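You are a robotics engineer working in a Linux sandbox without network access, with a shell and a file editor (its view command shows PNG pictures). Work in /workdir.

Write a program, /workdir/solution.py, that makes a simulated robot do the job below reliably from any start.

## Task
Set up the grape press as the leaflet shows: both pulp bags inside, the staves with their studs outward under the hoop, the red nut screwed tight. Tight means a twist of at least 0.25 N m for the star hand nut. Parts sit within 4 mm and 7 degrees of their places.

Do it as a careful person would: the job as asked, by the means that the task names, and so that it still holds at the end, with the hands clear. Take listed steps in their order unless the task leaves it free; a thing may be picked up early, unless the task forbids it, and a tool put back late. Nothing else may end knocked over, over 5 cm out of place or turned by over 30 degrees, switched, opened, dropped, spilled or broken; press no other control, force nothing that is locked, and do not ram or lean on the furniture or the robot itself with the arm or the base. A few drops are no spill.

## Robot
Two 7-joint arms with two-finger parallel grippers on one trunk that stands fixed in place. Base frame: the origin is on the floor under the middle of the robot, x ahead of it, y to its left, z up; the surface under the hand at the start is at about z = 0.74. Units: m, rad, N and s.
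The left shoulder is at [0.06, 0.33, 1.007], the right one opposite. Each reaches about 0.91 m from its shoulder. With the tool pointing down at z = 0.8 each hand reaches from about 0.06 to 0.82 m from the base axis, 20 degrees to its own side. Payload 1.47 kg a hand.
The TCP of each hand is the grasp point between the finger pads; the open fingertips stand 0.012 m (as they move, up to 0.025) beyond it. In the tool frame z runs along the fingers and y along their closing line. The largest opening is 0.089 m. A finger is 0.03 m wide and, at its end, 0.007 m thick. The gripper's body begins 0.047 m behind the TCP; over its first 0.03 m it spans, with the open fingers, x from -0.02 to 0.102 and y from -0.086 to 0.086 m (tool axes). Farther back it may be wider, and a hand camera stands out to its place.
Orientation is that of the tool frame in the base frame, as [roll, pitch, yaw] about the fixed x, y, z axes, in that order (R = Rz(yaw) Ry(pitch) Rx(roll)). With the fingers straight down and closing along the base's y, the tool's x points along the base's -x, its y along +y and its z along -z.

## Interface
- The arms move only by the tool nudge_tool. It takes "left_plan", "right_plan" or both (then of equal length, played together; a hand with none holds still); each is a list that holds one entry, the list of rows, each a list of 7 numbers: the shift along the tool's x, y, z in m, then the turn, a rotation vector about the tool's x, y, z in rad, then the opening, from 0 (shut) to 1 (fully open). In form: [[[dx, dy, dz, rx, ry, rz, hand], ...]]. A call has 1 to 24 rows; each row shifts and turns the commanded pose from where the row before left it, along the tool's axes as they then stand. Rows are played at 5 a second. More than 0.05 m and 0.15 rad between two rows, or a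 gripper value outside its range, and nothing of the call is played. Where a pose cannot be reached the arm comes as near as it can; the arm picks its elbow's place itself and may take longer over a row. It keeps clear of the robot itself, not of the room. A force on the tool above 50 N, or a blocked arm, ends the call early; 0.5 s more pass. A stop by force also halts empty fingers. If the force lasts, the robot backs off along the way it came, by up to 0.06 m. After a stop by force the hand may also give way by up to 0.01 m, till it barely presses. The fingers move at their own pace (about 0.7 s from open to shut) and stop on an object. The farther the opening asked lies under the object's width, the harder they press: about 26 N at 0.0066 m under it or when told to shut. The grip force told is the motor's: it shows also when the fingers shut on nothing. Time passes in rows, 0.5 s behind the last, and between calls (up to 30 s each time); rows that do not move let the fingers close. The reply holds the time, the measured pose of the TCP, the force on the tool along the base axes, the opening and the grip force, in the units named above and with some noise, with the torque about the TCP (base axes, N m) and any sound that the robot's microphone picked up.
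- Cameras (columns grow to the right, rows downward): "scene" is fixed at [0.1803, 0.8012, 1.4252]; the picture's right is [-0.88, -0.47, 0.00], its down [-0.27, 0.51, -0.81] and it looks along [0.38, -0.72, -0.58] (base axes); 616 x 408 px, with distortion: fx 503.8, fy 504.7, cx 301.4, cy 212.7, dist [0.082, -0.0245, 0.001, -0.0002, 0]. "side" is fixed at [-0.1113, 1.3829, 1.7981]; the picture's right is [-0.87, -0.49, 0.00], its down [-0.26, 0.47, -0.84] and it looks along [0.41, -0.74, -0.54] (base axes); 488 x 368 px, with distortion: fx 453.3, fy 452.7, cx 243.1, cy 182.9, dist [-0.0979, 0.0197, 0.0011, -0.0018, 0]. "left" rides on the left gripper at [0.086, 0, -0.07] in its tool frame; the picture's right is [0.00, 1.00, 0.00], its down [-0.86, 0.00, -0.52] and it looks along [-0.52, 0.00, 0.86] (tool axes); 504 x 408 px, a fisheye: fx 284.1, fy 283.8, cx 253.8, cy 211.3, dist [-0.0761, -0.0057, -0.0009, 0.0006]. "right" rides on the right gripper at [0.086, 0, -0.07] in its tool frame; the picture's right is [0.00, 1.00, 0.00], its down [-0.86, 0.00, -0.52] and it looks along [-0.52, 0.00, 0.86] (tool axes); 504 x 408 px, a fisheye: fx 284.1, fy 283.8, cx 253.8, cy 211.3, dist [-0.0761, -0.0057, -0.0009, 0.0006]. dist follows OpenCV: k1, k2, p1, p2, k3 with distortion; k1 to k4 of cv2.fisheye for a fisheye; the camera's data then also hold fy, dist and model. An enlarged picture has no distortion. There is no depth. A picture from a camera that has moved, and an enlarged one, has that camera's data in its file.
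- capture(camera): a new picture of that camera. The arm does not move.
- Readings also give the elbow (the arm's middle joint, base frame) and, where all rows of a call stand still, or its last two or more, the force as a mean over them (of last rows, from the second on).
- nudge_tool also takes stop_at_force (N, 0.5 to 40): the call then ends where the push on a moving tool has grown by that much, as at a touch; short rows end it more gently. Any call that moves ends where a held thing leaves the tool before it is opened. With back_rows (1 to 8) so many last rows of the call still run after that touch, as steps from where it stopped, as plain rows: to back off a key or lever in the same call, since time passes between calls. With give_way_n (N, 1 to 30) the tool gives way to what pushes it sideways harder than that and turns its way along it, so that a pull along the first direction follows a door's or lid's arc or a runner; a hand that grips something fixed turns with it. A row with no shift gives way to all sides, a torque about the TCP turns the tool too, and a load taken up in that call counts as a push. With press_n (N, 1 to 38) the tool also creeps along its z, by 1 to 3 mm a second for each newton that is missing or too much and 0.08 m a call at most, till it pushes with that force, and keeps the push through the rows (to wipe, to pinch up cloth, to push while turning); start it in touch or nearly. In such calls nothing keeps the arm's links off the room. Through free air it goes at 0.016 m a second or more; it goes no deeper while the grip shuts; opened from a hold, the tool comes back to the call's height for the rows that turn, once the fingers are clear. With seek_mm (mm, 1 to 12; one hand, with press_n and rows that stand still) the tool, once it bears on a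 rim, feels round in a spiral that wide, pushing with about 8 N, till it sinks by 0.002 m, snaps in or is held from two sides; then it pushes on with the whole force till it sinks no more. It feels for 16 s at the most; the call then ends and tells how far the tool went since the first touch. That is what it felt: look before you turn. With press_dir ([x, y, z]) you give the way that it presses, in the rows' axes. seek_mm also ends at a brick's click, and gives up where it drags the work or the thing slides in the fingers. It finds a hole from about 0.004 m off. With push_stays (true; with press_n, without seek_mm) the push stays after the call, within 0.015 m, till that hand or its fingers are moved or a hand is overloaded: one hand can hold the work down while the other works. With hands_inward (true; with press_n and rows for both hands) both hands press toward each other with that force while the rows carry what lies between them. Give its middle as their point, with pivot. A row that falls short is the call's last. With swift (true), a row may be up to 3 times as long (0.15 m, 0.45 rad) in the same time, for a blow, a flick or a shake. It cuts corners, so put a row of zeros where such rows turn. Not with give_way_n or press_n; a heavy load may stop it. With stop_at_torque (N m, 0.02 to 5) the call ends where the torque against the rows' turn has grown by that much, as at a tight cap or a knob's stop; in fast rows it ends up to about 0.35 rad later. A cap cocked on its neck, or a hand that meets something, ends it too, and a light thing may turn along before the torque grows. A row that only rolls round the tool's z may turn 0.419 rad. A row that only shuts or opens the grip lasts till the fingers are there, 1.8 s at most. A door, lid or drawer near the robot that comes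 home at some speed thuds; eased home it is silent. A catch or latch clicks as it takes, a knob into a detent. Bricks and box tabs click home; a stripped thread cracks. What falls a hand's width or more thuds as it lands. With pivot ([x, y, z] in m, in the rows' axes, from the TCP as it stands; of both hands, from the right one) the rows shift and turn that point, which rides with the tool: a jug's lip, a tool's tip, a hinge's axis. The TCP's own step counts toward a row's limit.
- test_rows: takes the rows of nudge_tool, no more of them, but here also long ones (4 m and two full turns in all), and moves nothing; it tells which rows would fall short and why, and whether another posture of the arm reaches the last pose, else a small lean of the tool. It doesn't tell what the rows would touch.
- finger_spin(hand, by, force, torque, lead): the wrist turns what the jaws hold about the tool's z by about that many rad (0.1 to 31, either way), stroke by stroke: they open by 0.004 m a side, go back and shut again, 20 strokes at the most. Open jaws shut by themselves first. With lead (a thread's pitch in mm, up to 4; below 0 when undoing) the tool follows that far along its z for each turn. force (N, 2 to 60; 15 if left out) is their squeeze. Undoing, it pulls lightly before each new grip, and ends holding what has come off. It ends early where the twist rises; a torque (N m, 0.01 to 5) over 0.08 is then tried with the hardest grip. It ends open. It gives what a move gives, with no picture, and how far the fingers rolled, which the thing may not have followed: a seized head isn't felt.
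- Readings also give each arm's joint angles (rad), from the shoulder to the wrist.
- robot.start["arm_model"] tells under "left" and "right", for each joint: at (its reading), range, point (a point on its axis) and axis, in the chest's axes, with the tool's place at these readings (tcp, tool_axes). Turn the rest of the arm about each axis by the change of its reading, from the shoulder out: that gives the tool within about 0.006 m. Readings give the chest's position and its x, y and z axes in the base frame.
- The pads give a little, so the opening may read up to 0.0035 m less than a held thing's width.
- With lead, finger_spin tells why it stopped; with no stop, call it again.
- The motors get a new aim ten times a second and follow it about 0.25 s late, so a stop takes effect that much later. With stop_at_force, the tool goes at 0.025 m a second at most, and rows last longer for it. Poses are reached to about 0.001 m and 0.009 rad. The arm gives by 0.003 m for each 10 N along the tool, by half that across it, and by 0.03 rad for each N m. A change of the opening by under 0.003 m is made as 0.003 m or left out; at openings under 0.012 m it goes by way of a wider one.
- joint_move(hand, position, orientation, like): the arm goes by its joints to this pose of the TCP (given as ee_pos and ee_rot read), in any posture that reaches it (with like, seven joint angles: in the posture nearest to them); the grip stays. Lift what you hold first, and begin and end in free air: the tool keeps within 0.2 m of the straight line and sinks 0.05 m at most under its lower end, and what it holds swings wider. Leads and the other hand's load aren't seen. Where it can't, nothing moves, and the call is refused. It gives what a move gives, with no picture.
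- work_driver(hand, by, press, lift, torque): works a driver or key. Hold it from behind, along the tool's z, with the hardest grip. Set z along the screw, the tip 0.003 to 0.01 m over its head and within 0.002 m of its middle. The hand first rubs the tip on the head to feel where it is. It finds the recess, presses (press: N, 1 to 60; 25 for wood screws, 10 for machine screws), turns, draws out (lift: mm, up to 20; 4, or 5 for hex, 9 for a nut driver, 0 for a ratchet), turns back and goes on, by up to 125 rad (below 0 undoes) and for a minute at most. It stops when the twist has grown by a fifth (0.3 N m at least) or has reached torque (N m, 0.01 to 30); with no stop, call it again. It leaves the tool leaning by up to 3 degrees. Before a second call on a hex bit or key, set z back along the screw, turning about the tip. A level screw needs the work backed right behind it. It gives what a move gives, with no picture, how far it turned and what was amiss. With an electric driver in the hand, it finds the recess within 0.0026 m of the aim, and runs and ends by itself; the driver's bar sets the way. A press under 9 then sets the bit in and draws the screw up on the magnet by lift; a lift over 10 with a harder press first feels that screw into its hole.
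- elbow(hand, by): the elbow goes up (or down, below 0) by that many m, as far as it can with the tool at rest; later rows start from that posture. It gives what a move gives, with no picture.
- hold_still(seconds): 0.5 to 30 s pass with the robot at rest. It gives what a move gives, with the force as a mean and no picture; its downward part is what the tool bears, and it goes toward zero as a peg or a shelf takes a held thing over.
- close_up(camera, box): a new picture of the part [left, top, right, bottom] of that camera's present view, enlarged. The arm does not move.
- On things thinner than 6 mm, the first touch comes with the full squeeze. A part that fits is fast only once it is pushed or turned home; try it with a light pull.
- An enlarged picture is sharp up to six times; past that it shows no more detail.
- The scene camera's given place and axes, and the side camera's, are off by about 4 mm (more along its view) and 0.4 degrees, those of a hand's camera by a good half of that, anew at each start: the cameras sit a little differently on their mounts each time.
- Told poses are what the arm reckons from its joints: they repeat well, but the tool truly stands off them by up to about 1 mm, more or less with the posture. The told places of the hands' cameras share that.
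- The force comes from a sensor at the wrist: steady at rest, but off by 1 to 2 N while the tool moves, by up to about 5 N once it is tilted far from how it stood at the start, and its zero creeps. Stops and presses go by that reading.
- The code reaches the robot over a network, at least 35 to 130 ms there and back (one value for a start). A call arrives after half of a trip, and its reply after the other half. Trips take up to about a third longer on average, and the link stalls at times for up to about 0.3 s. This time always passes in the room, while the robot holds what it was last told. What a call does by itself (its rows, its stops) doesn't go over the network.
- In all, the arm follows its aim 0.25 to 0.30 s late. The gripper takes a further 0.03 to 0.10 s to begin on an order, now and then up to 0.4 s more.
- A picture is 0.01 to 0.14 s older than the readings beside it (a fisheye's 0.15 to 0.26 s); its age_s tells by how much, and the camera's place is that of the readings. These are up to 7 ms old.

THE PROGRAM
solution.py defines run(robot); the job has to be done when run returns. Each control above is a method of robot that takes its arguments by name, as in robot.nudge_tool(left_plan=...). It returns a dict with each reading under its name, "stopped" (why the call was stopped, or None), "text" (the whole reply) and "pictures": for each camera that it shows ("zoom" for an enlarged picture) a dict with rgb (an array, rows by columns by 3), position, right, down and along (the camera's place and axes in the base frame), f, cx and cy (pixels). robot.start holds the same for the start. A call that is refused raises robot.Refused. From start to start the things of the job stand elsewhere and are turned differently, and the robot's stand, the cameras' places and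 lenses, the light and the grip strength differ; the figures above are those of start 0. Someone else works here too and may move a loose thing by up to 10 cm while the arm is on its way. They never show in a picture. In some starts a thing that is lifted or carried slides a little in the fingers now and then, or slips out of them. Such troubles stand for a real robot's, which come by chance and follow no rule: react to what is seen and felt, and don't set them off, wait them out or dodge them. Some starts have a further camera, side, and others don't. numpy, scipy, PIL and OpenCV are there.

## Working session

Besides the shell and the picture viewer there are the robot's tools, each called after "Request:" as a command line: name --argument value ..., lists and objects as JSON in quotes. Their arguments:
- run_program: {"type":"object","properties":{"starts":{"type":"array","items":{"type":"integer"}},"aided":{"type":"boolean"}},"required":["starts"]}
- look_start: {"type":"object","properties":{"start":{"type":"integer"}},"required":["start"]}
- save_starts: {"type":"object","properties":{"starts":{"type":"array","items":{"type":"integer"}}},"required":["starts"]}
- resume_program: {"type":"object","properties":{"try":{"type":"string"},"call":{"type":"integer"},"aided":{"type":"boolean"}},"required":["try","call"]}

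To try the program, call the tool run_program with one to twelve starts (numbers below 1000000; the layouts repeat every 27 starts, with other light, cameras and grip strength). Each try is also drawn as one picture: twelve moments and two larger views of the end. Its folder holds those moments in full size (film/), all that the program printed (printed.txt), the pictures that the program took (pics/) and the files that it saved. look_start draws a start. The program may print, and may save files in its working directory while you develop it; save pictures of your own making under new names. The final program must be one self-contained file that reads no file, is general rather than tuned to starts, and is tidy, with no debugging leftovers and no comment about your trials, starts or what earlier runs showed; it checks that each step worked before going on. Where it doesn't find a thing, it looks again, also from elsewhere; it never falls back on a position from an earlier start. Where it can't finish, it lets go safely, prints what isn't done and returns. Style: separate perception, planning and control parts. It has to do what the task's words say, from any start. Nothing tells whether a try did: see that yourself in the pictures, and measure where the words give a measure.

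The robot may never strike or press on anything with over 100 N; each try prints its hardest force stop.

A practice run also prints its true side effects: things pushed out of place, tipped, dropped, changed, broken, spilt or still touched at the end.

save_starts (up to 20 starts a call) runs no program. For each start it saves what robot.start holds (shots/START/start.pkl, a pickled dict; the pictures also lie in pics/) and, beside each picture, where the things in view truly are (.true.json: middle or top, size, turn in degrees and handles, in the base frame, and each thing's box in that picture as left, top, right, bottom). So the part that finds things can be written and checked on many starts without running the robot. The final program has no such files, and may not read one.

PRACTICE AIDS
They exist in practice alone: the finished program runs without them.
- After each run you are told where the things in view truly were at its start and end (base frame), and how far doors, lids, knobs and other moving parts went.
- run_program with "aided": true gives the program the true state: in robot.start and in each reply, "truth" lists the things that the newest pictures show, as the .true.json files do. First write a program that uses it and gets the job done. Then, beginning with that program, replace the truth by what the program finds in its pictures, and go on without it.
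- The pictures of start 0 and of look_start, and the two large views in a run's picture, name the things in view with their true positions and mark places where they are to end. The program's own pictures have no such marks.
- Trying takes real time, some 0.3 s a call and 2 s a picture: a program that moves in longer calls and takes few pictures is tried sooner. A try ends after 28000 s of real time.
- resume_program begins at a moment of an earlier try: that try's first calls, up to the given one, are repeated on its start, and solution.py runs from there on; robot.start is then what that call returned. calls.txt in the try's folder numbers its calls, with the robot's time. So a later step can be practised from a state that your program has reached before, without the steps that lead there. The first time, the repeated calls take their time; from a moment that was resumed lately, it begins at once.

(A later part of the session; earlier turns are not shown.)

```bash
cd /workdir && cat src/e_plan.py src/f_plan2.py
```

```text
# ======================================================================================
# Planning
# ======================================================================================

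HANDS = ("left", "right")
SIDE = {"left": 1, "right": -1}
SHOULDER = {hand: np.array([0.06, 0.33 * SIDE[hand], 1.007]) for hand in HANDS}
ARM_LENGTH, WRIST_OFFSET, WRIST_TO_TCP = 0.649, 0.076, 0.247
LEAST_SLACK = 0.006
MOST_TWIST = 150 * DEG
FULL_GAP = 0.089
CAMERA_ON_TOOL = np.array([0.086, 0.0, -0.07])
SIGHT_ANGLE = 25 * DEG  # a line of sight this far off the tool's z passes the fingers
CLEAR_Z = MAT_Z + SPINDLE_TOP + 0.022  # what is carried across stays above this


def slack(hand, tool):
    """How much farther the arm could stretch at this pose."""
    axis = tool[:3, 2]
    to_wrist = tool[:3, 3] - WRIST_TO_TCP * axis - SHOULDER[hand]
    along = to_wrist @ axis
    return ARM_LENGTH - np.hypot(along, norm(to_wrist - along * axis) - WRIST_OFFSET)


def outward(hand, position):
    return bearing(position - SHOULDER[hand])


def twist_of(hand, tool):
    """How far the camera's side is turned from pointing away from the shoulder: the last joint's angle."""
    return wrap(lean_and_heading(tool)[1] - outward(hand, tool[:3, 3]))


def reachable(hand, tool):
    return slack(hand, tool) >= LEAST_SLACK and abs(twist_of(hand, tool)) <= MOST_TWIST


def swivel(hand, tool, elbow):
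    """How far the elbow has swung aside from its highest place."""
    to_wrist = unit(tool[:3, 3] - WRIST_TO_TCP * tool[:3, 2] - SHOULDER[hand])
    aside = unit(np.cross(UP, to_wrist))
    return np.arctan2((elbow - SHOULDER[hand]) @ aside, (elbow - SHOULDER[hand]) @ np.cross(to_wrist, aside))


def posture(hand, tool):
    """Joint angles near the elbow-up posture for this pose."""
    mirror = -SIDE[hand]
    return [mirror * outward(hand, tool[:3, 3]), 0.0, 0.0, 1.7, 0.0, 1.2, -mirror * twist_of(hand, tool)]


def within_reach(hand, tool, wanted=0.012, about=None):
    """The pose, leant outward as far as the arm needs to reach it."""
    away = spin(z=outward(hand, tool[:3, 3]))[:3, 0]
    for _ in range(120):
        if slack(hand, tool) >= wanted:
            break
        tool = turned(tool, np.cross(away, UP) * 0.5 * DEG, about)
    return tool


def fingertip(gap):
    """How far the fingertips stand beyond the TCP at this gap."""
    return np.sqrt(0.055 ** 2 - (gap / 2 - 0.009) ** 2) - 0.030


def gripper_solids(gap):
    tip, inside = fingertip(gap), gap / 2
    finger = [box(pair(0.0155), (inside, inside + 0.007), (tip - 0.009, tip)),
              box(pair(0.0155), (inside, inside + 0.012), (tip - 0.038, tip - 0.009)),
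              box(pair(0.0155), (inside, inside + 0.024), (tip - 0.070, tip - 0.038)),
              box(pair(0.009), (inside, inside + 0.041), (-0.085, tip - 0.055))]
    return finger + [part.at(spin(z=np.pi)) for part in finger] + [
        box(pair(0.031), pair(0.05), (-0.08, -0.047)), box(pair(0.036), pair(0.05), (-0.12, -0.08)),
        box(pair(0.045), pair(0.05), (-0.25, -0.12)), box((-0.058, 0), pair(0.03), (-0.12, -0.076)),
        box((0.071, 0.112), pair(0.017), (-0.10, -0.061)), box((0, 0.08), pair(0.017), (-0.13, -0.085))]


GRIPPER_POINTS = {}


def gripper_points(gap):
    key = round(gap / 0.002)
    if key not in GRIPPER_POINTS:
        GRIPPER_POINTS[key] = np.vstack([s.surface(0.006 if s.half.max() < 0.02 else 0.012)
                                         for s in gripper_solids(key * 0.002)])
    return GRIPPER_POINTS[key]


def room(tool, gap, solids, back=(0.0,), direction=None):
    """How clear of the solids the gripper stays at this pose and so far back along a direction."""
    direction = -tool[:3, 2] if direction is None else direction
    points = place(tool, gripper_points(gap))
    return min(clearance(points + distance * direction, solids) for distance in back)


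def route(hand, start, goal, hanging):
    """Three legs from pose to pose: up, across and down. `hanging` are the points, in the
    tool frame, that must pass over the press. Where the arm is too short, the tool leans."""
    def raised(tool):
        return moved(tool, max(CLEAR_Z - place(tool, hanging)[:, 2].min(), 0) * UP)

    def leg(a, b, step=0.042):
        (lean_a, _), (lean_b, _) = lean_and_heading(a), lean_and_heading(b)
        twist_a, twist_b = twist_of(hand, a), twist_of(hand, b)
        count = int(max(norm(b[:3, 3] - a[:3, 3]) / step, norm(turn_of(inverse(a) @ b)) / 0.13,
                        abs(twist_b - twist_a) / 0.125) + 0.98)
        poses = []
        for t in np.arange(1, count + 1) / max(count, 1):
            position = a[:3, 3] + t * (b[:3, 3] - a[:3, 3])
            level = tool_pose(position, outward(hand, position) + twist_a + t * (twist_b - twist_a))
            poses.append(within_reach(hand, turned(level, lean_a + t * (lean_b - lean_a)), wanted))
        return poses

    wanted = max(min(0.012, slack(hand, start), slack(hand, goal)) - 0.0005, 0.002)
    return [leg(start, raised(start)), leg(raised(start), raised(goal)), leg(raised(goal), goal, 0.018)[:-1] + [goal]]


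def nearer_hand(point):
    return min(HANDS, key=lambda hand: norm(point - SHOULDER[hand]))


def view_pose(hand, target, distance, solids, twist=0.0, pitch=SIGHT_ANGLE, sideways=0.0):
    """A tool pose from which the hand's camera looks at the target, clear of the solids."""
    heading = outward(hand, target)
    axes = turned(tool_pose((0, 0, 0), heading + twist, pitch), spin(z=heading)[:3, 0] * sideways)
    sight = place(axes, [-np.sin(SIGHT_ANGLE), 0, np.cos(SIGHT_ANGLE)])
    for farther in np.arange(0, 0.2, 0.02):
        tool = moved(axes, target - (distance + farther) * sight - place(axes, CAMERA_ON_TOOL))
        tool = within_reach(hand, tool, 0.02, target)
        if room(tool, FULL_GAP, solids, (0, 0.04, 0.08), UP) > 0.018:
            break
    return tool


# ------------------------------------------------------------------------------- staves

STAVE_GAP = 0.028  # the opening with which the fingers come down on a stave
LOOK_SWING, LOOK_HEIGHT = 7 * DEG, 0.010


def stave_grasp(side, pitch):
    """The tool in the stave's frame: the pads on the top of its faces, the camera on one side."""
    tips = [0, side * 0.009 * np.sin(pitch), STAVE_HEIGHT - 0.013 + 0.008 * abs(np.sin(pitch))]
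    return tool_pose(tips, side * np.pi / 2, pitch) @ shift(z=-fingertip(STAVE_THICKNESS))


def socket_entry(hand, socket, lean):
    """The stave at the mouth of its socket, its top leaning toward the shoulder by `lean`."""
    away = spin(z=outward(hand, socket[:3, 3]))[:3, 0]
    return turned(moved(socket, (PAN_HEIGHT - PAN_FLOOR) * UP), np.cross(away, UP) * lean)


def look_pose(entry, grasp):
    """Above the socket, with the stave's foot swung outward, clear of its neighbours."""
    return turned(moved(entry @ grasp, LOOK_HEIGHT * UP), -entry[:3, 1] * LOOK_SWING)


def stave_ways(stave, socket):
    """Ways to take this stave to this socket that the arms reach, the best first:
    (cost, hand, grasp, lean in the socket)."""
    ways = []
    for hand, side, pitch in itertools.product(HANDS, (1, -1), np.array([0, 8, 16, 24, 30, -8, -16, -24]) * DEG):
        grasp = stave_grasp(side, pitch)
        if not reachable(hand, stave @ grasp):
            continue
        for lean in np.arange(0, 5.1, 1.0) * DEG:
            tool = socket_entry(hand, socket, lean) @ grasp
            if reachable(hand, tool):
                cost = ((pitch / (14 * DEG)) ** 2 + (lean / (1.7 * DEG)) ** 2 + (twist_of(hand, tool) / 2.5) ** 2
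                        + 0.4 * (hand == "right") + max(0.012 - slack(hand, tool), 0) * 100)
                ways.append((cost, hand, grasp, lean))
                break
    return sorted(ways, key=lambda way: way[0])


def assign_staves(staves, sockets):
    """For each socket the stave that is easiest to bring there, all taken together."""
    costs = [[min([1e3] + [way[0] for way in stave_ways(stave.pose, socket)]) for stave in staves] for socket in sockets]
    order = 0.001 * np.outer(np.arange(len(sockets)), np.arange(len(staves)))
    return dict(zip(*linear_sum_assignment(np.array(costs) - order)))



# -------------------------------------------------------------------------- loose parts

# `taking` is the tool in the part's frame as the fingers come, `holding` once they have shut.
Grasp = collections.namedtuple("Grasp", "cost width taking holding")
Way = collections.namedtuple("Way", "cost hand grasp goal")

APPROACH = 0.05
MOST_LEAN = 48 * DEG
SPARE_GAP = {"bag": 0.022, "hoop": 0.016, "plate": 0.018, "washer": 0.016, "nut": 0.016, "stave": 0.016}
RELEASE_GAP = 0.007
NUT_BETWEEN_WINGS = 0.041


def degrees(*values):
    return np.array(values) * DEG


def pinch(point, heading, pitch, width, cost=0.0, roll=0.0):
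    """The grasp with the fingertips on either side of a point; the upright through it runs up the pads."""
    tips = tool_pose(point, heading, pitch)
    back = shift(0.008 * np.clip(pitch / (20 * DEG), -1, 1), 0, -fingertip(width))
    cost += (pitch / (30 * DEG)) ** 2 + (roll / (9 * DEG)) ** 2
    return Grasp(cost, width, tips @ shift(z=-0.01) @ spin(x=roll) @ shift(z=0.01) @ back, tips @ back)


def exact_grasps(kind):
    """Grasps with which a part that stands level can be put into its place."""
    around, pitches = np.arange(24) * 15 * DEG, degrees(0, 8, -8, 16, -16, 24, -24)
    if kind == "bag":
        tools = [(tool_pose((0, side * (0.009 + 0.0155 * np.cos(lean)), 0.030), way * np.pi / 2, -lean * side * way)
                  @ shift(z=-fingertip(BAG_THICKNESS)), lean)
                 for side, way, lean in itertools.product((1, -1), (1, -1), degrees(13, 16, 20, 26, 32))]
        return [Grasp(((lean - 19 * DEG) / (7 * DEG)) ** 2, BAG_THICKNESS, tool, tool) for tool, lean in tools]
    if kind == "hoop":
        return [pinch((0, side * HANDLE_RADIUS, 0.017 + 0.008 * abs(np.sin(pitch))), heading, pitch, HANDLE_WIDTH)
                for side, heading, pitch in itertools.product((1, -1), (0, np.pi), pitches[:5])]
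    if kind == "nut":
        return [pinch((0, 0, 0.008), heading, 0, NUT_BETWEEN_WINGS) for heading in degrees(45, 135, 225, 315)]
    low, width = {"plate": (0.022, 2 * HUB_RADIUS), "washer": (0.003, 2 * WASHER_RADIUS)}[kind]
    return [pinch((0, 0, low + 0.008 * abs(np.sin(pitch))), heading, pitch, width)
            for heading, pitch in itertools.product(around, pitches)]


def rough_grasps(kind):
    """Grasps that will do to bring a part to a better spot; it may rock into line with the pads."""
    around, pitches = np.arange(24) * 15 * DEG, np.arange(-70, 71, 10) * DEG
    rolls = degrees(0, 6, -6, 12, -12, 18, -18, 24, -24)
    if kind == "hoop":
        return [pinch((0, side * HANDLE_RADIUS, 0.020), heading, pitch, HANDLE_WIDTH)
                for side, heading, pitch in itertools.product((1, -1), (0, np.pi), pitches[3:-3])]
    sides, lows, rolls = {
        "bag": ([(h, BAG_THICKNESS, 0) for h in degrees(90, -90)], (0.020, 0.030), rolls),
        "plate": ([(h, 2 * HUB_RADIUS, 0) for h in around], (0.024,), rolls[:1]),
        "washer": ([(h, 2 * WASHER_RADIUS, 0) for h in around], (0.003, 0.005), rolls[:3]),
        "nut": ([(h, NUT_BETWEEN_WINGS, 0) for h in degrees(45, 135, 225, 315)]
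                + [(h, 2 * WING_RADIUS, 1) for h in degrees(0, 90, 180, 270)], (0.008, 0.013), rolls[:7]),
    }[kind]
    return [pinch((0, 0, low + 0.004 * abs(np.sin(pitch))), heading, pitch, width, cost + depth, roll)
            for (heading, width, cost), (depth, low), pitch, roll in itertools.product(sides, enumerate(lows), pitches, rolls)]


def strain(hand, tool):
    """How awkward a pose is for an arm; infinite where it is out of reach."""
    lean = np.arccos(np.clip(-tool[2, 2], -1, 1))
    if lean > MOST_LEAN or not reachable(hand, tool):
        return np.inf
    return (twist_of(hand, tool) / 2.2) ** 2 + 60 * max(0.025 - slack(hand, tool), 0) + (lean / (30 * DEG)) ** 2


def open_gap(kind, grasp):
    return min(grasp.width + SPARE_GAP[kind], FULL_GAP - 0.002)


def can_take(part, grasp, solids):
    tool = part.pose @ grasp.taking
    return (room(tool, grasp.width, solids) > 0.0008
            and room(tool, open_gap(part.kind, grasp), solids + part.solids(), (0, 0.02, APPROACH)) > 0.0015
            and room(tool, grasp.width, solids, (0.03, 0.06, 0.1), UP) > 0.004)


def can_leave(goal, grasp, solids):
    return room(goal @ grasp.holding, grasp.width + 0.003, solids, (0, 0.02, 0.05), UP) > 0.0008


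def plan_way(part, grasps, goals, solids):
    """The easiest way for one arm to take a part to one of the goals, given with their costs; or None."""
    takes = [(grasp.cost + strain(hand, part.pose @ grasp.taking), hand, grasp) for hand in HANDS for grasp in grasps]
    best = None
    for cost, hand, grasp in sorted(takes, key=lambda take: take[0]):
        limit = np.inf if best is None else best.cost - 0.3
        if cost >= limit:
            break
        ends = [(cost + extra + strain(hand, goal @ grasp.holding), goal) for extra, goal in goals(hand, grasp)]
        ends = sorted((end for end in ends if end[0] < limit), key=lambda end: end[0])
        if ends and can_take(part, grasp, solids):
            best = next((Way(total, hand, grasp, goal) for total, goal in ends[:12] if can_leave(goal, grasp, solids)), best)
    return best


def seats(kind, press, taken):
    """The poses in which a part is where the leaflet shows it; the nut at the top of the thread."""
    if kind == "bag":
        return [pocket_pose(press, side) for side in (0, 1)
                if all(norm(pocket_pose(press, side)[:3, 3] - pose[:3, 3]) > 0.02 for pose in taken)]
    height = SPINDLE_TOP if kind == "nut" else seat_height(kind)
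    return [press @ shift(z=height) @ spin(z=a) for a in np.arange(0, 360, 180 if kind == "hoop" else 30) * DEG]


def plan_exact(part, goals, solids):
    if tilt_of(part.pose) > 6 * DEG:
        return None
    return plan_way(part, exact_grasps(part.kind), lambda hand, grasp: [(0, goal) for goal in goals], solids)


def plan_staging(part, press, goals, solids):
    """A way to a free spot on the table before the board, from where the part can go to a goal."""
    ahead = BOARD_X[0] - 0.035 - 0.6 * part.radius()
    spots = []
    for y in sorted(np.arange(-0.24, 0.25, 0.06), key=lambda y: abs(y + press[1, 3] / 2)):
        for yaw in np.arange(0, 360, 30) * DEG:
            there = Part(part.kind, press @ shift(ahead, y, -BOARD_THICKNESS) @ spin(z=yaw))
            if clearance(there.corners()[there.corners()[:, 2] > TABLE_Z + 0.005] + 0.012 * UP, solids) > 0.012:
                onward = plan_exact(there, goals, solids) if part.kind in ("bag", "hoop", "nut") else Way(0, *[None] * 3)
                spots += [(onward.cost, there.pose)] if onward else []
        if len(spots) >= 6:
            break

    def places(hand, grasp):
        """The spots, with the part tipped a little where that spares the tool a steep lean."""
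        found = []
        for (cost, pose), tip in itertools.product(spots, degrees(0, 10, 20)):
            lean = lean_and_heading(pose @ grasp.holding)[0]
            if tip == 0 or (part.kind in ("washer", "nut") and norm(lean) > MOST_LEAN - 15 * DEG + tip):
                pose = turned(pose, -unit(lean) * tip)
                found.append((cost + tip * 10, moved(pose, (TABLE_Z - place(pose, CORNERS[part.kind])[:, 2].min()) * UP)))
        return found

    return plan_way(part, rough_grasps(part.kind), places, solids)
```

```bash
cd /workdir && cat src/g_control.py dev/harness.py
```

```text
# ======================================================================================
# Control
# ======================================================================================

LONGEST_STEP, WIDEST_TURN, MOST_ROWS = 0.048, 0.145, 24


class Link:
    """The robot, and its newest readings."""

    def __init__(self, robot):
        self.robot, self.readings, self.at_rest = robot, robot.start, True

    def call(self, control, **arguments):
        reply = getattr(self.robot, control)(**arguments)
        self.readings = {**self.readings, **reply}
        return reply

    def rest(self):
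        """Pictures and forces lag behind a move."""
        if not self.at_rest:
            self.call("hold_still", seconds=0.5)
            self.at_rest = True


class Arm:
    """One arm with its gripper and its camera."""

    def __init__(self, link, name):
        self.link, self.name = link, name
        self.aim = self.pose
        self.opening = min(self.gap / FULL_GAP, 1.0)
        self.held, self.grasp, self.held_gap, self.taken_from = None, None, 0.0, None
        self.lens = Camera(link.readings["pictures"][name])
        self.mount = inverse(self.pose) @ self.lens.pose
        self.mount_error, self.cast = np.eye(4), np.zeros(2)
        self.bias = np.eye(4)  # from where things are believed to be to where this arm finds them

    # ------------------------------------------------------------------------ readings

    def read(self, what):
        return np.array(self.link.readings[f"{self.name}_{what}"], float)

    @property
    def pose(self):
        return shift(*self.read("ee_pos")) @ spin(*Rotation.from_euler("xyz", self.read("ee_rot")).as_rotvec())

    @property
    def gap(self):
        return float(self.read("finger_gap"))

    @property
    def force(self):
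        return self.read("force")

    def held_pose(self):
        return self.pose @ inverse(self.grasp)

    def solids(self):
        return [s.at(self.pose) for s in gripper_solids(self.gap)[:8]]

    # ------------------------------------------------------------------------ pictures

    def view(self, control, **arguments):
        self.link.rest()
        pictures = self.link.call(control, camera=self.name, **arguments)["pictures"]
        return View(pictures["zoom" if control == "close_up" else self.name], self.mount_error, self.cast)

    def glance(self):
        return self.view("capture")

    def zoom(self, points, margin):
        """An enlarged picture of the points and `margin` round them."""
        camera = self.lens.at(self.pose @ self.mount @ self.mount_error)
        pixels = camera.project(points)
        pad = margin * camera.focal[0] / norm(np.mean(points, 0) - camera.pose[:3, 3])
        half = np.clip((pixels.max(0) - pixels.min(0)).max() / 2 + pad, 42, 150)
        middle = np.clip((pixels.max(0) + pixels.min(0)) / 2, half, camera.size - half - 1)
        return self.view("close_up", box=[int(v) for v in (*(middle - half), *(middle + half))])

    # --------------------------------------------------------------------------- moves

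    def rows_to(self, poses, step):
        """The rows from the commanded pose through these poses, each with the pose it ends at."""
        rows, at = [], self.aim
        for pose in poses:
            travel, turn = pose[:3, 3] - at[:3, 3], turn_of(inverse(at) @ pose)
            count = int(max(norm(travel) / step, norm(turn) / WIDEST_TURN) - 1e-6) + 1
            for _ in range(max(count, 1)):
                row = [*(travel / count @ at[:3, :3]), *(turn / count)]
                at = at @ offset(row)
                rows.append(([float(v) for v in row] + [float(self.opening)], at))
        return rows

    def play(self, poses, step=LONGEST_STEP, rest=False, **options):
        """Moves through the poses. Gives None, or why the robot stopped early."""
        rows = self.rows_to(list(poses) + 2 * rest * [poses[-1]], step)
        stopped = None
        while rows and not stopped:
            now, rows = rows[:MOST_ROWS], rows[MOST_ROWS:]
            stopped = self.link.call("nudge_tool", **{f"{self.name}_plan": [[row for row, _ in now]]}, **options)["stopped"]
            self.aim = self.nearest_to_tool([self.aim] + [pose for _, pose in now]) if stopped else now[-1][1]
            if stopped and "as much as was asked" not in stopped: print("   STOP", stopped)  # dbg
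            self.link.at_rest = rest and not stopped
            self.check_hold()
        error = inverse(self.aim) @ self.pose
        if options.get("press_n") or norm(error[:3, 3]) > 0.006 or norm(turn_of(error)) > 0.04:
            if not options.get("press_n"): print("   RESYNC", (error[:3, 3] * 1000).round(1), turn_of(error).round(3), self.read("joint angles"))  # dbg
            self.aim = self.pose
        return stopped

    def nearest_to_tool(self, path):
        """The pose on the path where the tool has got to: there a stop leaves the commanded pose."""
        tool = self.pose
        between = [moved(a, t * (b[:3, 3] - a[:3, 3])) @ spin(*t * turn_of(inverse(a) @ b))
                   for a, b in zip(path, path[1:]) for t in np.linspace(0, 1, 21)]
        return min(between, key=lambda p: norm(p[:3, 3] - tool[:3, 3]) + 0.03 * norm(p[:3, :3] - tool[:3, :3]))

    def check_hold(self):
        if self.held is not None and self.gap < 0.55 * self.held_gap:
            part, part.pose = self.held, self.held_pose()
            self.held = None
            raise Setback(f"the {part.kind} slips out of the fingers")

    def move(self, pose, **options):
        return self.play([pose], **options)

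    def move_by(self, by, **options):
        return self.move(moved(self.aim, by), **options)

    def travel(self, goal, rest=False):
        """Goes to a pose in free air, over everything on the table."""
        hanging = gripper_points(self.gap)
        if self.held is not None:
            hanging = np.vstack([hanging, place(inverse(self.grasp), CORNERS[self.held.kind])])
        for attempt in range(3):
            if attempt or abs(swivel(self.name, self.pose, self.read("elbow"))) > 30 * DEG:
                s0, t0 = swivel(self.name, self.pose, self.read("elbow")), self.link.readings["time_s"]  # dbg
                self.link.call("elbow", hand=self.name, by=0.2)
                print("   elbow", attempt, round(s0 / DEG), round(swivel(self.name, self.pose, self.read("elbow")) / DEG), self.link.readings["time_s"] - t0, ((self.pose - self.aim)[:3, 3] * 1000).round(1))  # dbg
            up, across, down = route(self.name, self.aim, goal, hanging)
            if not self.play(up + up[-1:] + across + across[-1:] + down, rest=rest):
                if norm(self.pose[:3, 3] - goal[:3, 3]) < 0.006:
                    return
        raise Trouble(f"the {self.name} arm does not get to {goal[:3, 3].round(3)}")

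    def swing_to(self, goal):
        """Goes by the joints, into the elbow-up posture; only well above the table."""
        self.link.call("joint_move", hand=self.name, position=goal[:3, 3].tolist(),
                       orientation=Rotation.from_matrix(goal[:3, :3]).as_euler("xyz").tolist(),
                       like=[float(angle) for angle in posture(self.name, goal)])
        self.aim, self.link.at_rest = goal, False

    def centre(self, point, target, tolerance=0.0004):
        """Corrects by the readings till a point of the tool frame is over the target."""
        for _ in range(2):
            error = (target - place(self.pose, point)) * (1, 1, 0)
            if norm(error) > tolerance:
                self.move_by(error)

    def open_to(self, gap):
        self.opening = float(np.clip(gap / FULL_GAP, 0, 1))

    def set_gap(self, gap):
        self.open_to(gap)
        self.move(self.aim)

    def grip(self, part, grasp, least, most):
        """Shuts the fingers; tells whether they hold something of the expected width."""
        self.set_gap(0.0)
        if least <= self.gap <= most:
            self.held, self.grasp, self.held_gap, self.taken_from = part, grasp, self.gap, part.pose
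        print("   grip", part.kind, self.gap, self.read("grip_force"), self.force)  # dbg
        return self.held is not None

    def release(self, wider):
        """Opens the fingers by that much more."""
        if self.held is not None:
            self.held.pose = self.held_pose()
        self.held = None
        self.set_gap(self.gap + wider)

    def screw(self, by, torque):
        """Turns the nut between the fingers, and ends open. Gives how far, and whether the torque was reached."""
        self.held = None
        reply = self.link.call("finger_spin", hand=self.name, by=by, force=15, torque=torque,
                               lead=np.sign(by) * THREAD_PITCH * 1000)
        self.aim, self.link.at_rest = self.pose, False
        self.open_to(self.gap)
        if reply["stopped"]: print("   SPIN", reply["stopped"])  # dbg
        return np.sign(by) * abs(reply["fingers rolled"]), "torque" in (reply["stopped"] or "")


import pickle, time, traceback
np.set_printoptions(suppress=True, linewidth=200)
class Rec:
    def __init__(s, robot):
        s.r = robot; s.start = robot.start; s.Refused = robot.Refused; s.count = 0; s.logs = []; s.real = {}
    def __getattr__(s, name):
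        if name.startswith('__'): raise AttributeError(name)
        def f(**k):
            t = time.time(); out = getattr(s.r, name)(**k); s.count += 1
            s.real[name] = s.real.get(name, 0) + time.time() - t
            s.logs.append((s.count, name, k, {a: b for a, b in out.items() if a != 'pictures'})); return out
        return f
def checkpoint(job, tag):
    r, rd = job.link.robot, job.link.readings
    job.link.robot = None; job.link.readings = {a: b for a, b in rd.items() if a != 'pictures'}
    def plain(o):
        return o
    with open(f'state_{r.count}.pkl', 'wb') as f: Pick(f).dump((r.count, job))
    job.link.robot, job.link.readings = r, rd
    print(f'== checkpoint {tag} call {r.count} t {rd["time_s"]}')
class Pick(pickle.Pickler):
    def reducer_override(s, o):
        if isinstance(o, type) and globals().get(o.__name__) is o and o.__name__ in OURS: return (str.upper, ('@' + o.__name__,))
        if type(o).__name__ in OURS: return (dict, (), None, None, iter([('__cls__', type(o).__name__), ('vars', vars(o))]))
        return NotImplemented
OURS = ('Job', 'Link', 'Arm', 'Part', 'Solid', 'Camera', 'View')
def revive(o, memo):
    if id(o) in memo: return memo[id(o)]
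    if isinstance(o, dict) and '__cls__' in o:
        n = object.__new__(globals()[o['__cls__']]); memo[id(o)] = n
        for k, v in o['vars'].items(): setattr(n, k, revive(v, memo))
        return n
    if isinstance(o, dict): return {k: revive(v, memo) for k, v in o.items()}
    if isinstance(o, list): return [revive(v, memo) for v in o]
    if isinstance(o, tuple): return tuple(revive(v, memo) for v in o)
    return o
def restore(path, rec):
    count, raw = pickle.load(open(path, 'rb')); job = revive(raw, {})
    if rec is not None: job.link.robot = rec; job.link.readings = rec.start; rec.count = count
    return job
def run(robot):
    global print
    import builtins
    out = open('dbg.txt', 'w')
    def print(*a, **k): builtins.print(*a, file=out, flush=True)
    rec = Rec(robot); t = time.time()
    try: main(rec)
    except Exception: print(traceback.format_exc())
    builtins.print(''.join(l[:160] for l in open('dbg.txt').readlines()[-2:]))
    print('real', round(time.time() - t), {k: round(v) for k, v in rec.real.items()})
    pickle.dump(rec.logs, open('log.pkl', 'wb'))
```

```bash
cd /workdir && cat src/c_see.py
```

```text
# ======================================================================================
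# Perception
# ======================================================================================

TABLE_TINT = np.array([0.20, -0.32])  # log(red / green) and log(blue / green) of the table top


class Camera:
    """A pinhole or fisheye lens at a pose; x is the picture's right, y its down."""

    def __init__(self, picture):
        u, _, vt = np.linalg.svd(np.array([picture[k] for k in ("right", "down", "along")], float).T)
        self.pose = shift(*picture["position"])
        self.pose[:3, :3] = u @ vt
        self.focal = np.array([picture["f"], picture.get("fy", picture["f"])])
        self.centre = np.array([picture["cx"], picture["cy"]])
        self.fisheye = picture["dist"] if picture.get("model") == "fisheye" else None
        self.size = np.array(picture["rgb"].shape[1::-1])

    def at(self, pose):
        other = copy.copy(self)
        other.pose = pose
        return other

    def stretch(self, angle):
        return 1 + sum(k * angle ** (2 * i + 2) for i, k in enumerate(self.fisheye))

    def project(self, points):
        local = (np.asarray(points, float) - self.pose[:3, 3]) @ self.pose[:3, :3]
        if self.fisheye is None:
            return local[..., :2] / np.maximum(local[..., 2:], 1e-6) * self.focal + self.centre
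        angle = np.minimum(np.arctan2(norm(local[..., :2], axis=-1, keepdims=True), local[..., 2:]), 1.6)
        return unit(local[..., :2]) * angle * self.stretch(angle) * self.focal + self.centre

    def rays(self, pixels):
        flat = (np.asarray(pixels, float) - self.centre) / self.focal
        radius = norm(flat, axis=-1, keepdims=True)
        angle = np.arctan(radius)
        if self.fisheye is not None:
            for _ in range(15):
                angle = radius / self.stretch(angle)
        return np.concatenate([unit(flat) * np.sin(angle), np.cos(angle)], -1) @ self.pose[:3, :3].T

    def on_level(self, pixels, z):
        rays = self.rays(pixels)
        return self.pose[:3, 3] + rays * (z - self.pose[2, 3]) / np.minimum(rays[..., 2:], -1e-3)

    def shows(self, pixels, border=4):
        return ((pixels > border) & (pixels < self.size - 1 - border)).all(-1)


class View(Camera):
    """A picture with its camera, corrected for how the camera sits and for its colour cast."""

    def __init__(self, picture, mount_error=np.eye(4), cast=(0.0, 0.0)):
        super().__init__(picture)
        self.pose = self.pose @ mount_error
        gains = np.exp([-cast[0], 0, -cast[1]]).astype(np.float32)
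        self.rgb = cv2.GaussianBlur(picture["rgb"].astype(np.float32), (0, 0), 0.9) * gains
        self.burnt = (picture["rgb"][..., 0] > 246) & (picture["rgb"][..., 2] > 0.93 * picture["rgb"][..., 1])
        logs = np.log(self.rgb + 2)
        self.warm, self.cool = logs[..., 0] - logs[..., 1], logs[..., 2] - logs[..., 1]

    def mask(self, kind):
        warm, cool, lit = self.warm, self.cool, self.rgb.max(-1) > 14
        if kind == "nut" and self.fisheye is None:
            found = (warm > 0.25) & (warm + cool > 0.24)
        elif kind in ("pan", "nut"):
            found = (warm > 0.50) & (warm + cool > 0.27)
        elif kind == "washer":
            found = cool + 0.45 * warm < -0.46
        elif kind == "bag":
            found = (warm + cool > 0.13) & (warm > 0.05) & (warm < 0.62) & (cool > 0.35 * warm - 0.24)
            found |= self.burnt
        elif kind == "plate":
            found = (warm > 0.27) & (warm < 0.62) & (warm + cool < 0.30) & (cool + 0.45 * warm > -0.46)
        elif kind == "mat":
            found = (warm < -0.08) & (cool > 0.0)
        else:
            found = (warm > 0.08) & (warm < 0.62) & (warm + cool < 0.13)
        return found & lit

    def sample(self, image, points):
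        """The image's values at the points, zero where the picture does not show them."""
        pixels = self.project(points)
        return map_coordinates(image.astype(np.float32), [pixels[..., 1], pixels[..., 0]], order=1)


def colour_cast(view):
    """How far the table top's colour, the commonest warm one in a wide view, is from its usual one."""
    tints = np.stack([view.warm, view.cool], -1)[view.rgb[..., 1] > 50]
    tint = TABLE_TINT
    for reach in (0.22, 0.12, 0.08):
        near = tints[norm(tints - tint, axis=1) < reach]
        tint = np.median(near, 0) if len(near) > 500 else tint
    return tint - TABLE_TINT


def level_grid(frame, xs, ys, z, step):
    x, y = np.meshgrid(np.arange(*xs, step), np.arange(*ys, step), indexing="ij")
    return place(frame, np.stack([x, y, np.full_like(x, z)], -1))


def ring_mean(image, inner, outer):
    """The mean over a ring round each pixel."""
    span = np.arange(-int(outer), int(outer) + 1)
    radius = np.hypot(*np.meshgrid(span, span))
    kernel = ((radius >= inner) & (radius <= outer)).astype(np.float32)
    return cv2.filter2D(image, -1, kernel / kernel.sum(), borderType=cv2.BORDER_CONSTANT)


def unhidden(camera, points, solids, margin=0.001, skip=0.004):
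    """Which points the camera sees past the solids."""
    toward = unit(camera.pose[:3, 3] - points)
    steps = np.arange(skip, 0.13, 0.003)
    samples = points[:, None] + toward[:, None] * steps[:, None]
    free = np.ones(len(points), bool)
    for solid in solids:
        free[free] = solid.distance(samples[free]).min(1) > margin
    return free


# ---------------------------------------------------------------------------- outlines

OUTLINE_DIRECTIONS = circle(1.0, 0.0, 120)[:, :2]


def covered(view, solids):
    """The pixels in which the solids stand."""
    cover = np.zeros(view.size[::-1], np.uint8)
    for solid in solids:
        pixels = np.clip(view.project(solid.surface(max(solid.half.max() / 4, 0.004))), -5000, 5000)
        cv2.fillConvexPoly(cover, cv2.convexHull(pixels.round().astype(np.int32)), 1)
    return cover > 0


def blobs(view, kind, ignored=(), least_area=12):
    """The pixel outlines of all patches of a kind's colour, the largest first, but for those on some solids."""
    size = 3 if view.fisheye is not None and kind in ("washer", "nut") else 5
    mask = cv2.medianBlur((view.mask(kind) & ~covered(view, ignored)).astype(np.uint8), size)
    mask = cv2.morphologyEx(mask, cv2.MORPH_CLOSE, np.ones((size, size), np.uint8))
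    found = cv2.findContours(mask, cv2.RETR_EXTERNAL, cv2.CHAIN_APPROX_NONE)[0]
    found = sorted((c for c in found if cv2.contourArea(c) >= least_area), key=cv2.contourArea, reverse=True)
    return [c[:, 0].astype(np.float32) for c in found]


def free_rays(view, outline, hiding=(), count=120):
    """Lines of sight to points of an outline, but for those at the picture's border or behind some solids."""
    hidden = cv2.dilate(covered(view, hiding).astype(np.uint8), np.ones((9, 9), np.uint8))
    outline = outline[view.shows(outline, 2) & (hidden[tuple(outline[:, ::-1].astype(int).T)] == 0)]
    return view.rays(outline[::len(outline) // count + 1])


def fit_outline(sightings, pieces, pose, spread, rounds=30):
    """Fits a body, made of convex pieces, to lines of sight that graze it, given with their views.

    `spread` tells how far the pose may be off, along and about the body's own axes.
    Gives the pose and the mean misfit in m.
    """
    middle = (np.vstack(pieces).min(0) + np.vstack(pieces).max(0)) / 2
    spread, planes = np.maximum(spread, 1e-7), []
    for view, rays in sightings:
        eye = turned(view.pose, swing(view.pose[:3, 2], unit(place(pose, middle) - view.pose[:3, 3])))
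        local = rays @ eye[:3, :3]
        planes.append((inverse(eye), local[:, :2] / local[:, 2:] @ OUTLINE_DIRECTIONS.T,
                       norm(place(pose, middle) - eye[:3, 3])))

    def posed(values):
        return pose @ shift(*middle) @ offset(values * spread) @ shift(*-middle)

    def misfit(values):
        body, gaps = posed(values), []
        for to_eye, seen, distance in planes:
            corners = [place(to_eye @ body, piece) for piece in pieces]
            extents = [(c[:, :2] / np.maximum(c[:, 2:], 0.01) @ OUTLINE_DIRECTIONS.T).max(0) for c in corners]
            gaps.append(distance * np.min([(seen - extent).max(1) for extent in extents], 0))
        return np.concatenate(gaps)

    values = np.zeros(6)
    for scale in (0.004, 0.0006):
        values = least_squares(lambda x: np.append(misfit(x) / scale, 0.0005 * x / scale), values, loss="cauchy",
                               max_nfev=rounds // 2, ftol=1e-3, diff_step=None).x
    return posed(values), np.minimum(np.abs(misfit(values)), 0.004).mean()


# ------------------------------------------------------------------------------- edges
# An edge is a row of six numbers: a point and the edge's direction there. Seen from
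# the camera, the side on which the chosen colour measure is higher lies to its right.

def line_edges(start, end, count, inset=0.12):
    start, end = np.array(start, float), np.array(end, float)
    points = start + (end - start) * np.linspace(inset, 1 - inset, count)[:, None]
    return np.hstack([points, np.tile(unit(end - start), (count, 1))])


def circle_edges(radius, z, count, higher_inside):
    points = circle(radius, z, count)
    return np.hstack([points, unit(np.cross(UP, points)) * (-1 if higher_inside else 1)])


def box_edges(view, pose, solid, spacings, rounding=0.001):
    """The outline that a box of a body shows in a view, the box on its higher side."""
    eye = place(inverse(pose @ solid.pose), view.pose[:3, 3])
    core, edges = solid.half - rounding, []
    for along, (a, b) in enumerate(((1, 2), (0, 2), (0, 1))):
        for sign_a, sign_b in itertools.product((1, -1), repeat=2):
            if (sign_a * eye[a] > core[a]) == (sign_b * eye[b] > core[b]):
                continue
            middle, direction = np.zeros(3), np.eye(3)[along]
            middle[[a, b]] = sign_a * core[a], sign_b * core[b]
            outward = unit(np.cross(direction, eye - middle))
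            if outward @ middle < 0:
                outward, direction = -outward, -direction
            middle = middle + rounding * outward
            edges.append(line_edges(middle + direction * core[along], middle - direction * core[along],
                                    int(2 * core[along] / spacings[along]), 0.06))
    return place_edges(solid.pose, np.vstack(edges))


def hull_edges(view, pose, pieces, spacing=0.0015):
    """The outline that a body made of convex pieces shows in a view, the body on its higher side."""
    hulls, edges = [], []
    for piece in pieces:
        pixels = view.project(place(pose, piece)).astype(np.float32)
        order = cv2.convexHull(pixels, returnPoints=False)[:, 0]
        hulls.append(pixels[order])
        edges += [line_edges(a, b, int(norm(b - a) / spacing + 0.5), 0.2) for a, b in zip(piece[order], piece[np.roll(order, -1)])]
    edges = np.vstack(edges)
    return edges[[all(cv2.pointPolygonTest(hull, tuple(pixel), True) < 1.0 for hull in hulls)
                  for pixel in view.project(place(pose, edges[:, :3]))]]


def place_edges(pose, edges):
    return np.hstack([place(pose, edges[:, :3]), edges[:, 3:] @ pose[:3, :3].T])


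def trace_edges(camera, image, edges, reach):
    """Looks across each edge for the steepest step: a rise in a grey image, any change in a coloured one."""
    pixels = camera.project(edges[:, :3])
    along = unit(camera.project(edges[:, :3] + 1e-4 * edges[:, 3:]) - pixels)
    across = np.stack([-along[:, 1], along[:, 0]], 1)
    steps = np.arange(-reach - 1, reach + 1.01, 0.5)
    spots = (pixels[:, None, None] + across[:, None, None] * steps[:, None, None]
             + along[:, None, None] * np.array([-2.0, 0.0, 2.0])[:, None])
    layers = np.moveaxis(np.atleast_3d(image), 2, 0)
    profile = np.array([map_coordinates(layer, [spots[..., 1], spots[..., 0]], order=1, mode="nearest").mean(-1)
                        for layer in layers])
    slope = profile[..., 2:] - profile[..., :-2]
    slope = slope[0] if image.ndim == 2 else norm(slope, axis=0)
    best = np.clip(slope.argmax(1), 1, slope.shape[1] - 2)
    before, peak, after = (slope[np.arange(len(edges)), best + k] for k in (-1, 0, 1))
    found = steps[1:-1][best] + 0.25 * np.clip((before - after) / np.minimum(before - 2 * peak + after, -1e-6), -2, 2)
    good = (peak > 1.5) & (peak >= before) & (peak >= after) & camera.shows(pixels)
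    return pixels + across * found[:, None], across, good


def fit_edges(predict, images, spread, reaches, start=None):
    """Finds the numbers for which predicted edges lie on those in the images.

    predict(numbers) gives a camera and its edges for each image; `spread` tells how far
    from zero each number is expected. Gives the numbers and the share of edges that fit.
    """
    spread = np.array(spread, float)
    numbers = np.zeros(len(spread)) if start is None else np.array(start, float)
    for reach in reaches:
        traced = [trace_edges(camera, image, edges, reach) for (camera, edges), image in zip(predict(numbers), images)]

        def gaps(values):
            return np.concatenate([((camera.project(edges[:, :3]) - found) * across).sum(1)[good]
                                   for (camera, edges), (found, across, good) in zip(predict(values), traced)])

        gap = gaps(numbers)
        slopes = np.stack([(gaps(numbers + 1e-6 * e) - gap) / 1e-6 for e in np.eye(len(numbers))], 1)
        prior, step = 2.0 / spread ** 2, np.zeros(len(numbers))
        for _ in range(8):
            weights = 1 / (1 + ((gap + slopes @ step) / max(0.6, reach / 3)) ** 2)
            step = -np.linalg.solve(slopes.T @ (slopes * weights[:, None]) + np.diag(prior),
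                                    slopes.T @ (weights * gap) + prior * numbers)
        numbers = numbers + step
    shown = sum(camera.shows(camera.project(edges[:, :3])).sum() for camera, edges in predict(numbers))
    return numbers, (np.abs(gap + slopes @ step) < 1.2).sum() / max(shown, 10)


def fit_pose(views, images, edges, pose, spread, reaches, frame=None):
    """Fits a body's pose to its edges (a set for each view, in the body's frame).
    `spread` is along and about the axes of a frame, by default the body's own."""
    frame = pose if frame is None else frame
    within = inverse(frame) @ pose
    numbers, share = fit_edges(lambda x: [(v, place_edges(frame @ offset(x) @ within, e)) for v, e in zip(views, edges)],
                               images, np.maximum(spread, 1e-7), reaches)
    return frame @ offset(numbers) @ within, share


def reaches_for(view, point, doubt):
    """Search widths in pixels that narrow down from a doubt given in m."""
    widest = max(doubt * view.focal[0] / norm(point - view.pose[:3, 3]), 3.0)
    return np.maximum(widest * np.array([1.0, 0.7, 0.45, 0.25, 0.0, 0.0]), 2.5)


# ------------------------------------------------------------------------------ the pan

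def pan_edges():
    """The sockets' mouths, the outside of their ring and the rim; the tops are the brighter red."""
    inner, outer, half = SOCKET_RADIUS - SOCKET_HALF_DEPTH, SOCKET_RADIUS + SOCKET_HALF_DEPTH, SOCKET_HALF_WIDTH
    mouth = [[inner, -half, PAN_HEIGHT], [outer, -half, PAN_HEIGHT], [outer, half, PAN_HEIGHT], [inner, half, PAN_HEIGHT]]
    socket = np.vstack([line_edges(mouth[k - 1], mouth[k], 8 if k % 2 == 0 else 4, 0.2) for k in range(4)]
                       + [line_edges([RING_OUTSIDE, half, PAN_HEIGHT], [RING_OUTSIDE, -half, PAN_HEIGHT], 6)])
    return np.vstack([place_edges(spin(z=k * 30 * DEG), socket) for k in range(12)]
                     + [circle_edges(PAN_RADIUS, PAN_HEIGHT, 120, True), circle_edges(PAN_RIM_INSIDE, PAN_HEIGHT, 120, False)])


PAN_EDGES = pan_edges()


def find_press(views):
    """The press frame, roughly: the red disc that the blue mat surrounds, turned as the mat is."""
    step, best = 0.004, (0.0, None)
    grid = level_grid(np.eye(4), (0.25, 1.05), (-0.75, 0.75), MAT_Z, step)
    mat = np.zeros(grid.shape[:2], np.float32)
    for view in views:
        blue = view.sample(view.mask("mat"), grid)
        red = view.sample(view.mask("pan"), grid + 0.7 * PAN_HEIGHT * UP)
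        score = ring_mean(red, 0, PAN_RADIUS / step) * np.minimum(2 * ring_mean(blue, 0.10 / step, 0.125 / step), 1)
        peak = np.unravel_index(score.argmax(), score.shape)
        best = max(best, (score[peak], grid[peak]), key=lambda found: found[0])
        mat = np.maximum(mat, blue)
    if best[0] < 0.5:
        return None
    mat = cv2.morphologyEx((mat > 0.5).astype(np.uint8), cv2.MORPH_OPEN, np.ones((3, 3), np.uint8))
    points = grid[mat > 0][:, :2]
    points = points[(np.abs(points - best[1][:2]) < (0.23, 0.44)).all(1)]
    return shift(*best[1]) @ spin(z=wrap(cv2.minAreaRect(points.astype(np.float32))[2] * DEG, np.pi / 2))


def calibrate(views, press):
    """From close views of the bare pan: the press frame, and how the camera sits off its told place."""
    sightings = [(view, free_rays(view, outline)) for view in views for outline in blobs(view, "pan")[:1]]
    if not sightings:
        return press, np.eye(4), 0.0
    press, _ = fit_outline(sightings, PIECES["pan"], press, [0.02, 0.02, 0, 0, 0, 0])

    def predict(x):
        edges = place_edges(press @ shift(*x[:3]) @ spin(z=x[3]), PAN_EDGES)
        return [(view.at(view.pose @ offset(x[4:])), edges) for view in views]

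    spread = [0.005, 0.005, 0.00005, 0.02] + [0.002] * 3 + [0.004] * 3
    images = [view.rgb[..., 0] for view in views]
    numbers, share = fit_edges(predict, images, spread, (12, 10, 8, 6, 4, 3, 2.5, 2.5))
    return press @ shift(*numbers[:2]) @ spin(z=numbers[3]), offset(numbers[4:]), share
```

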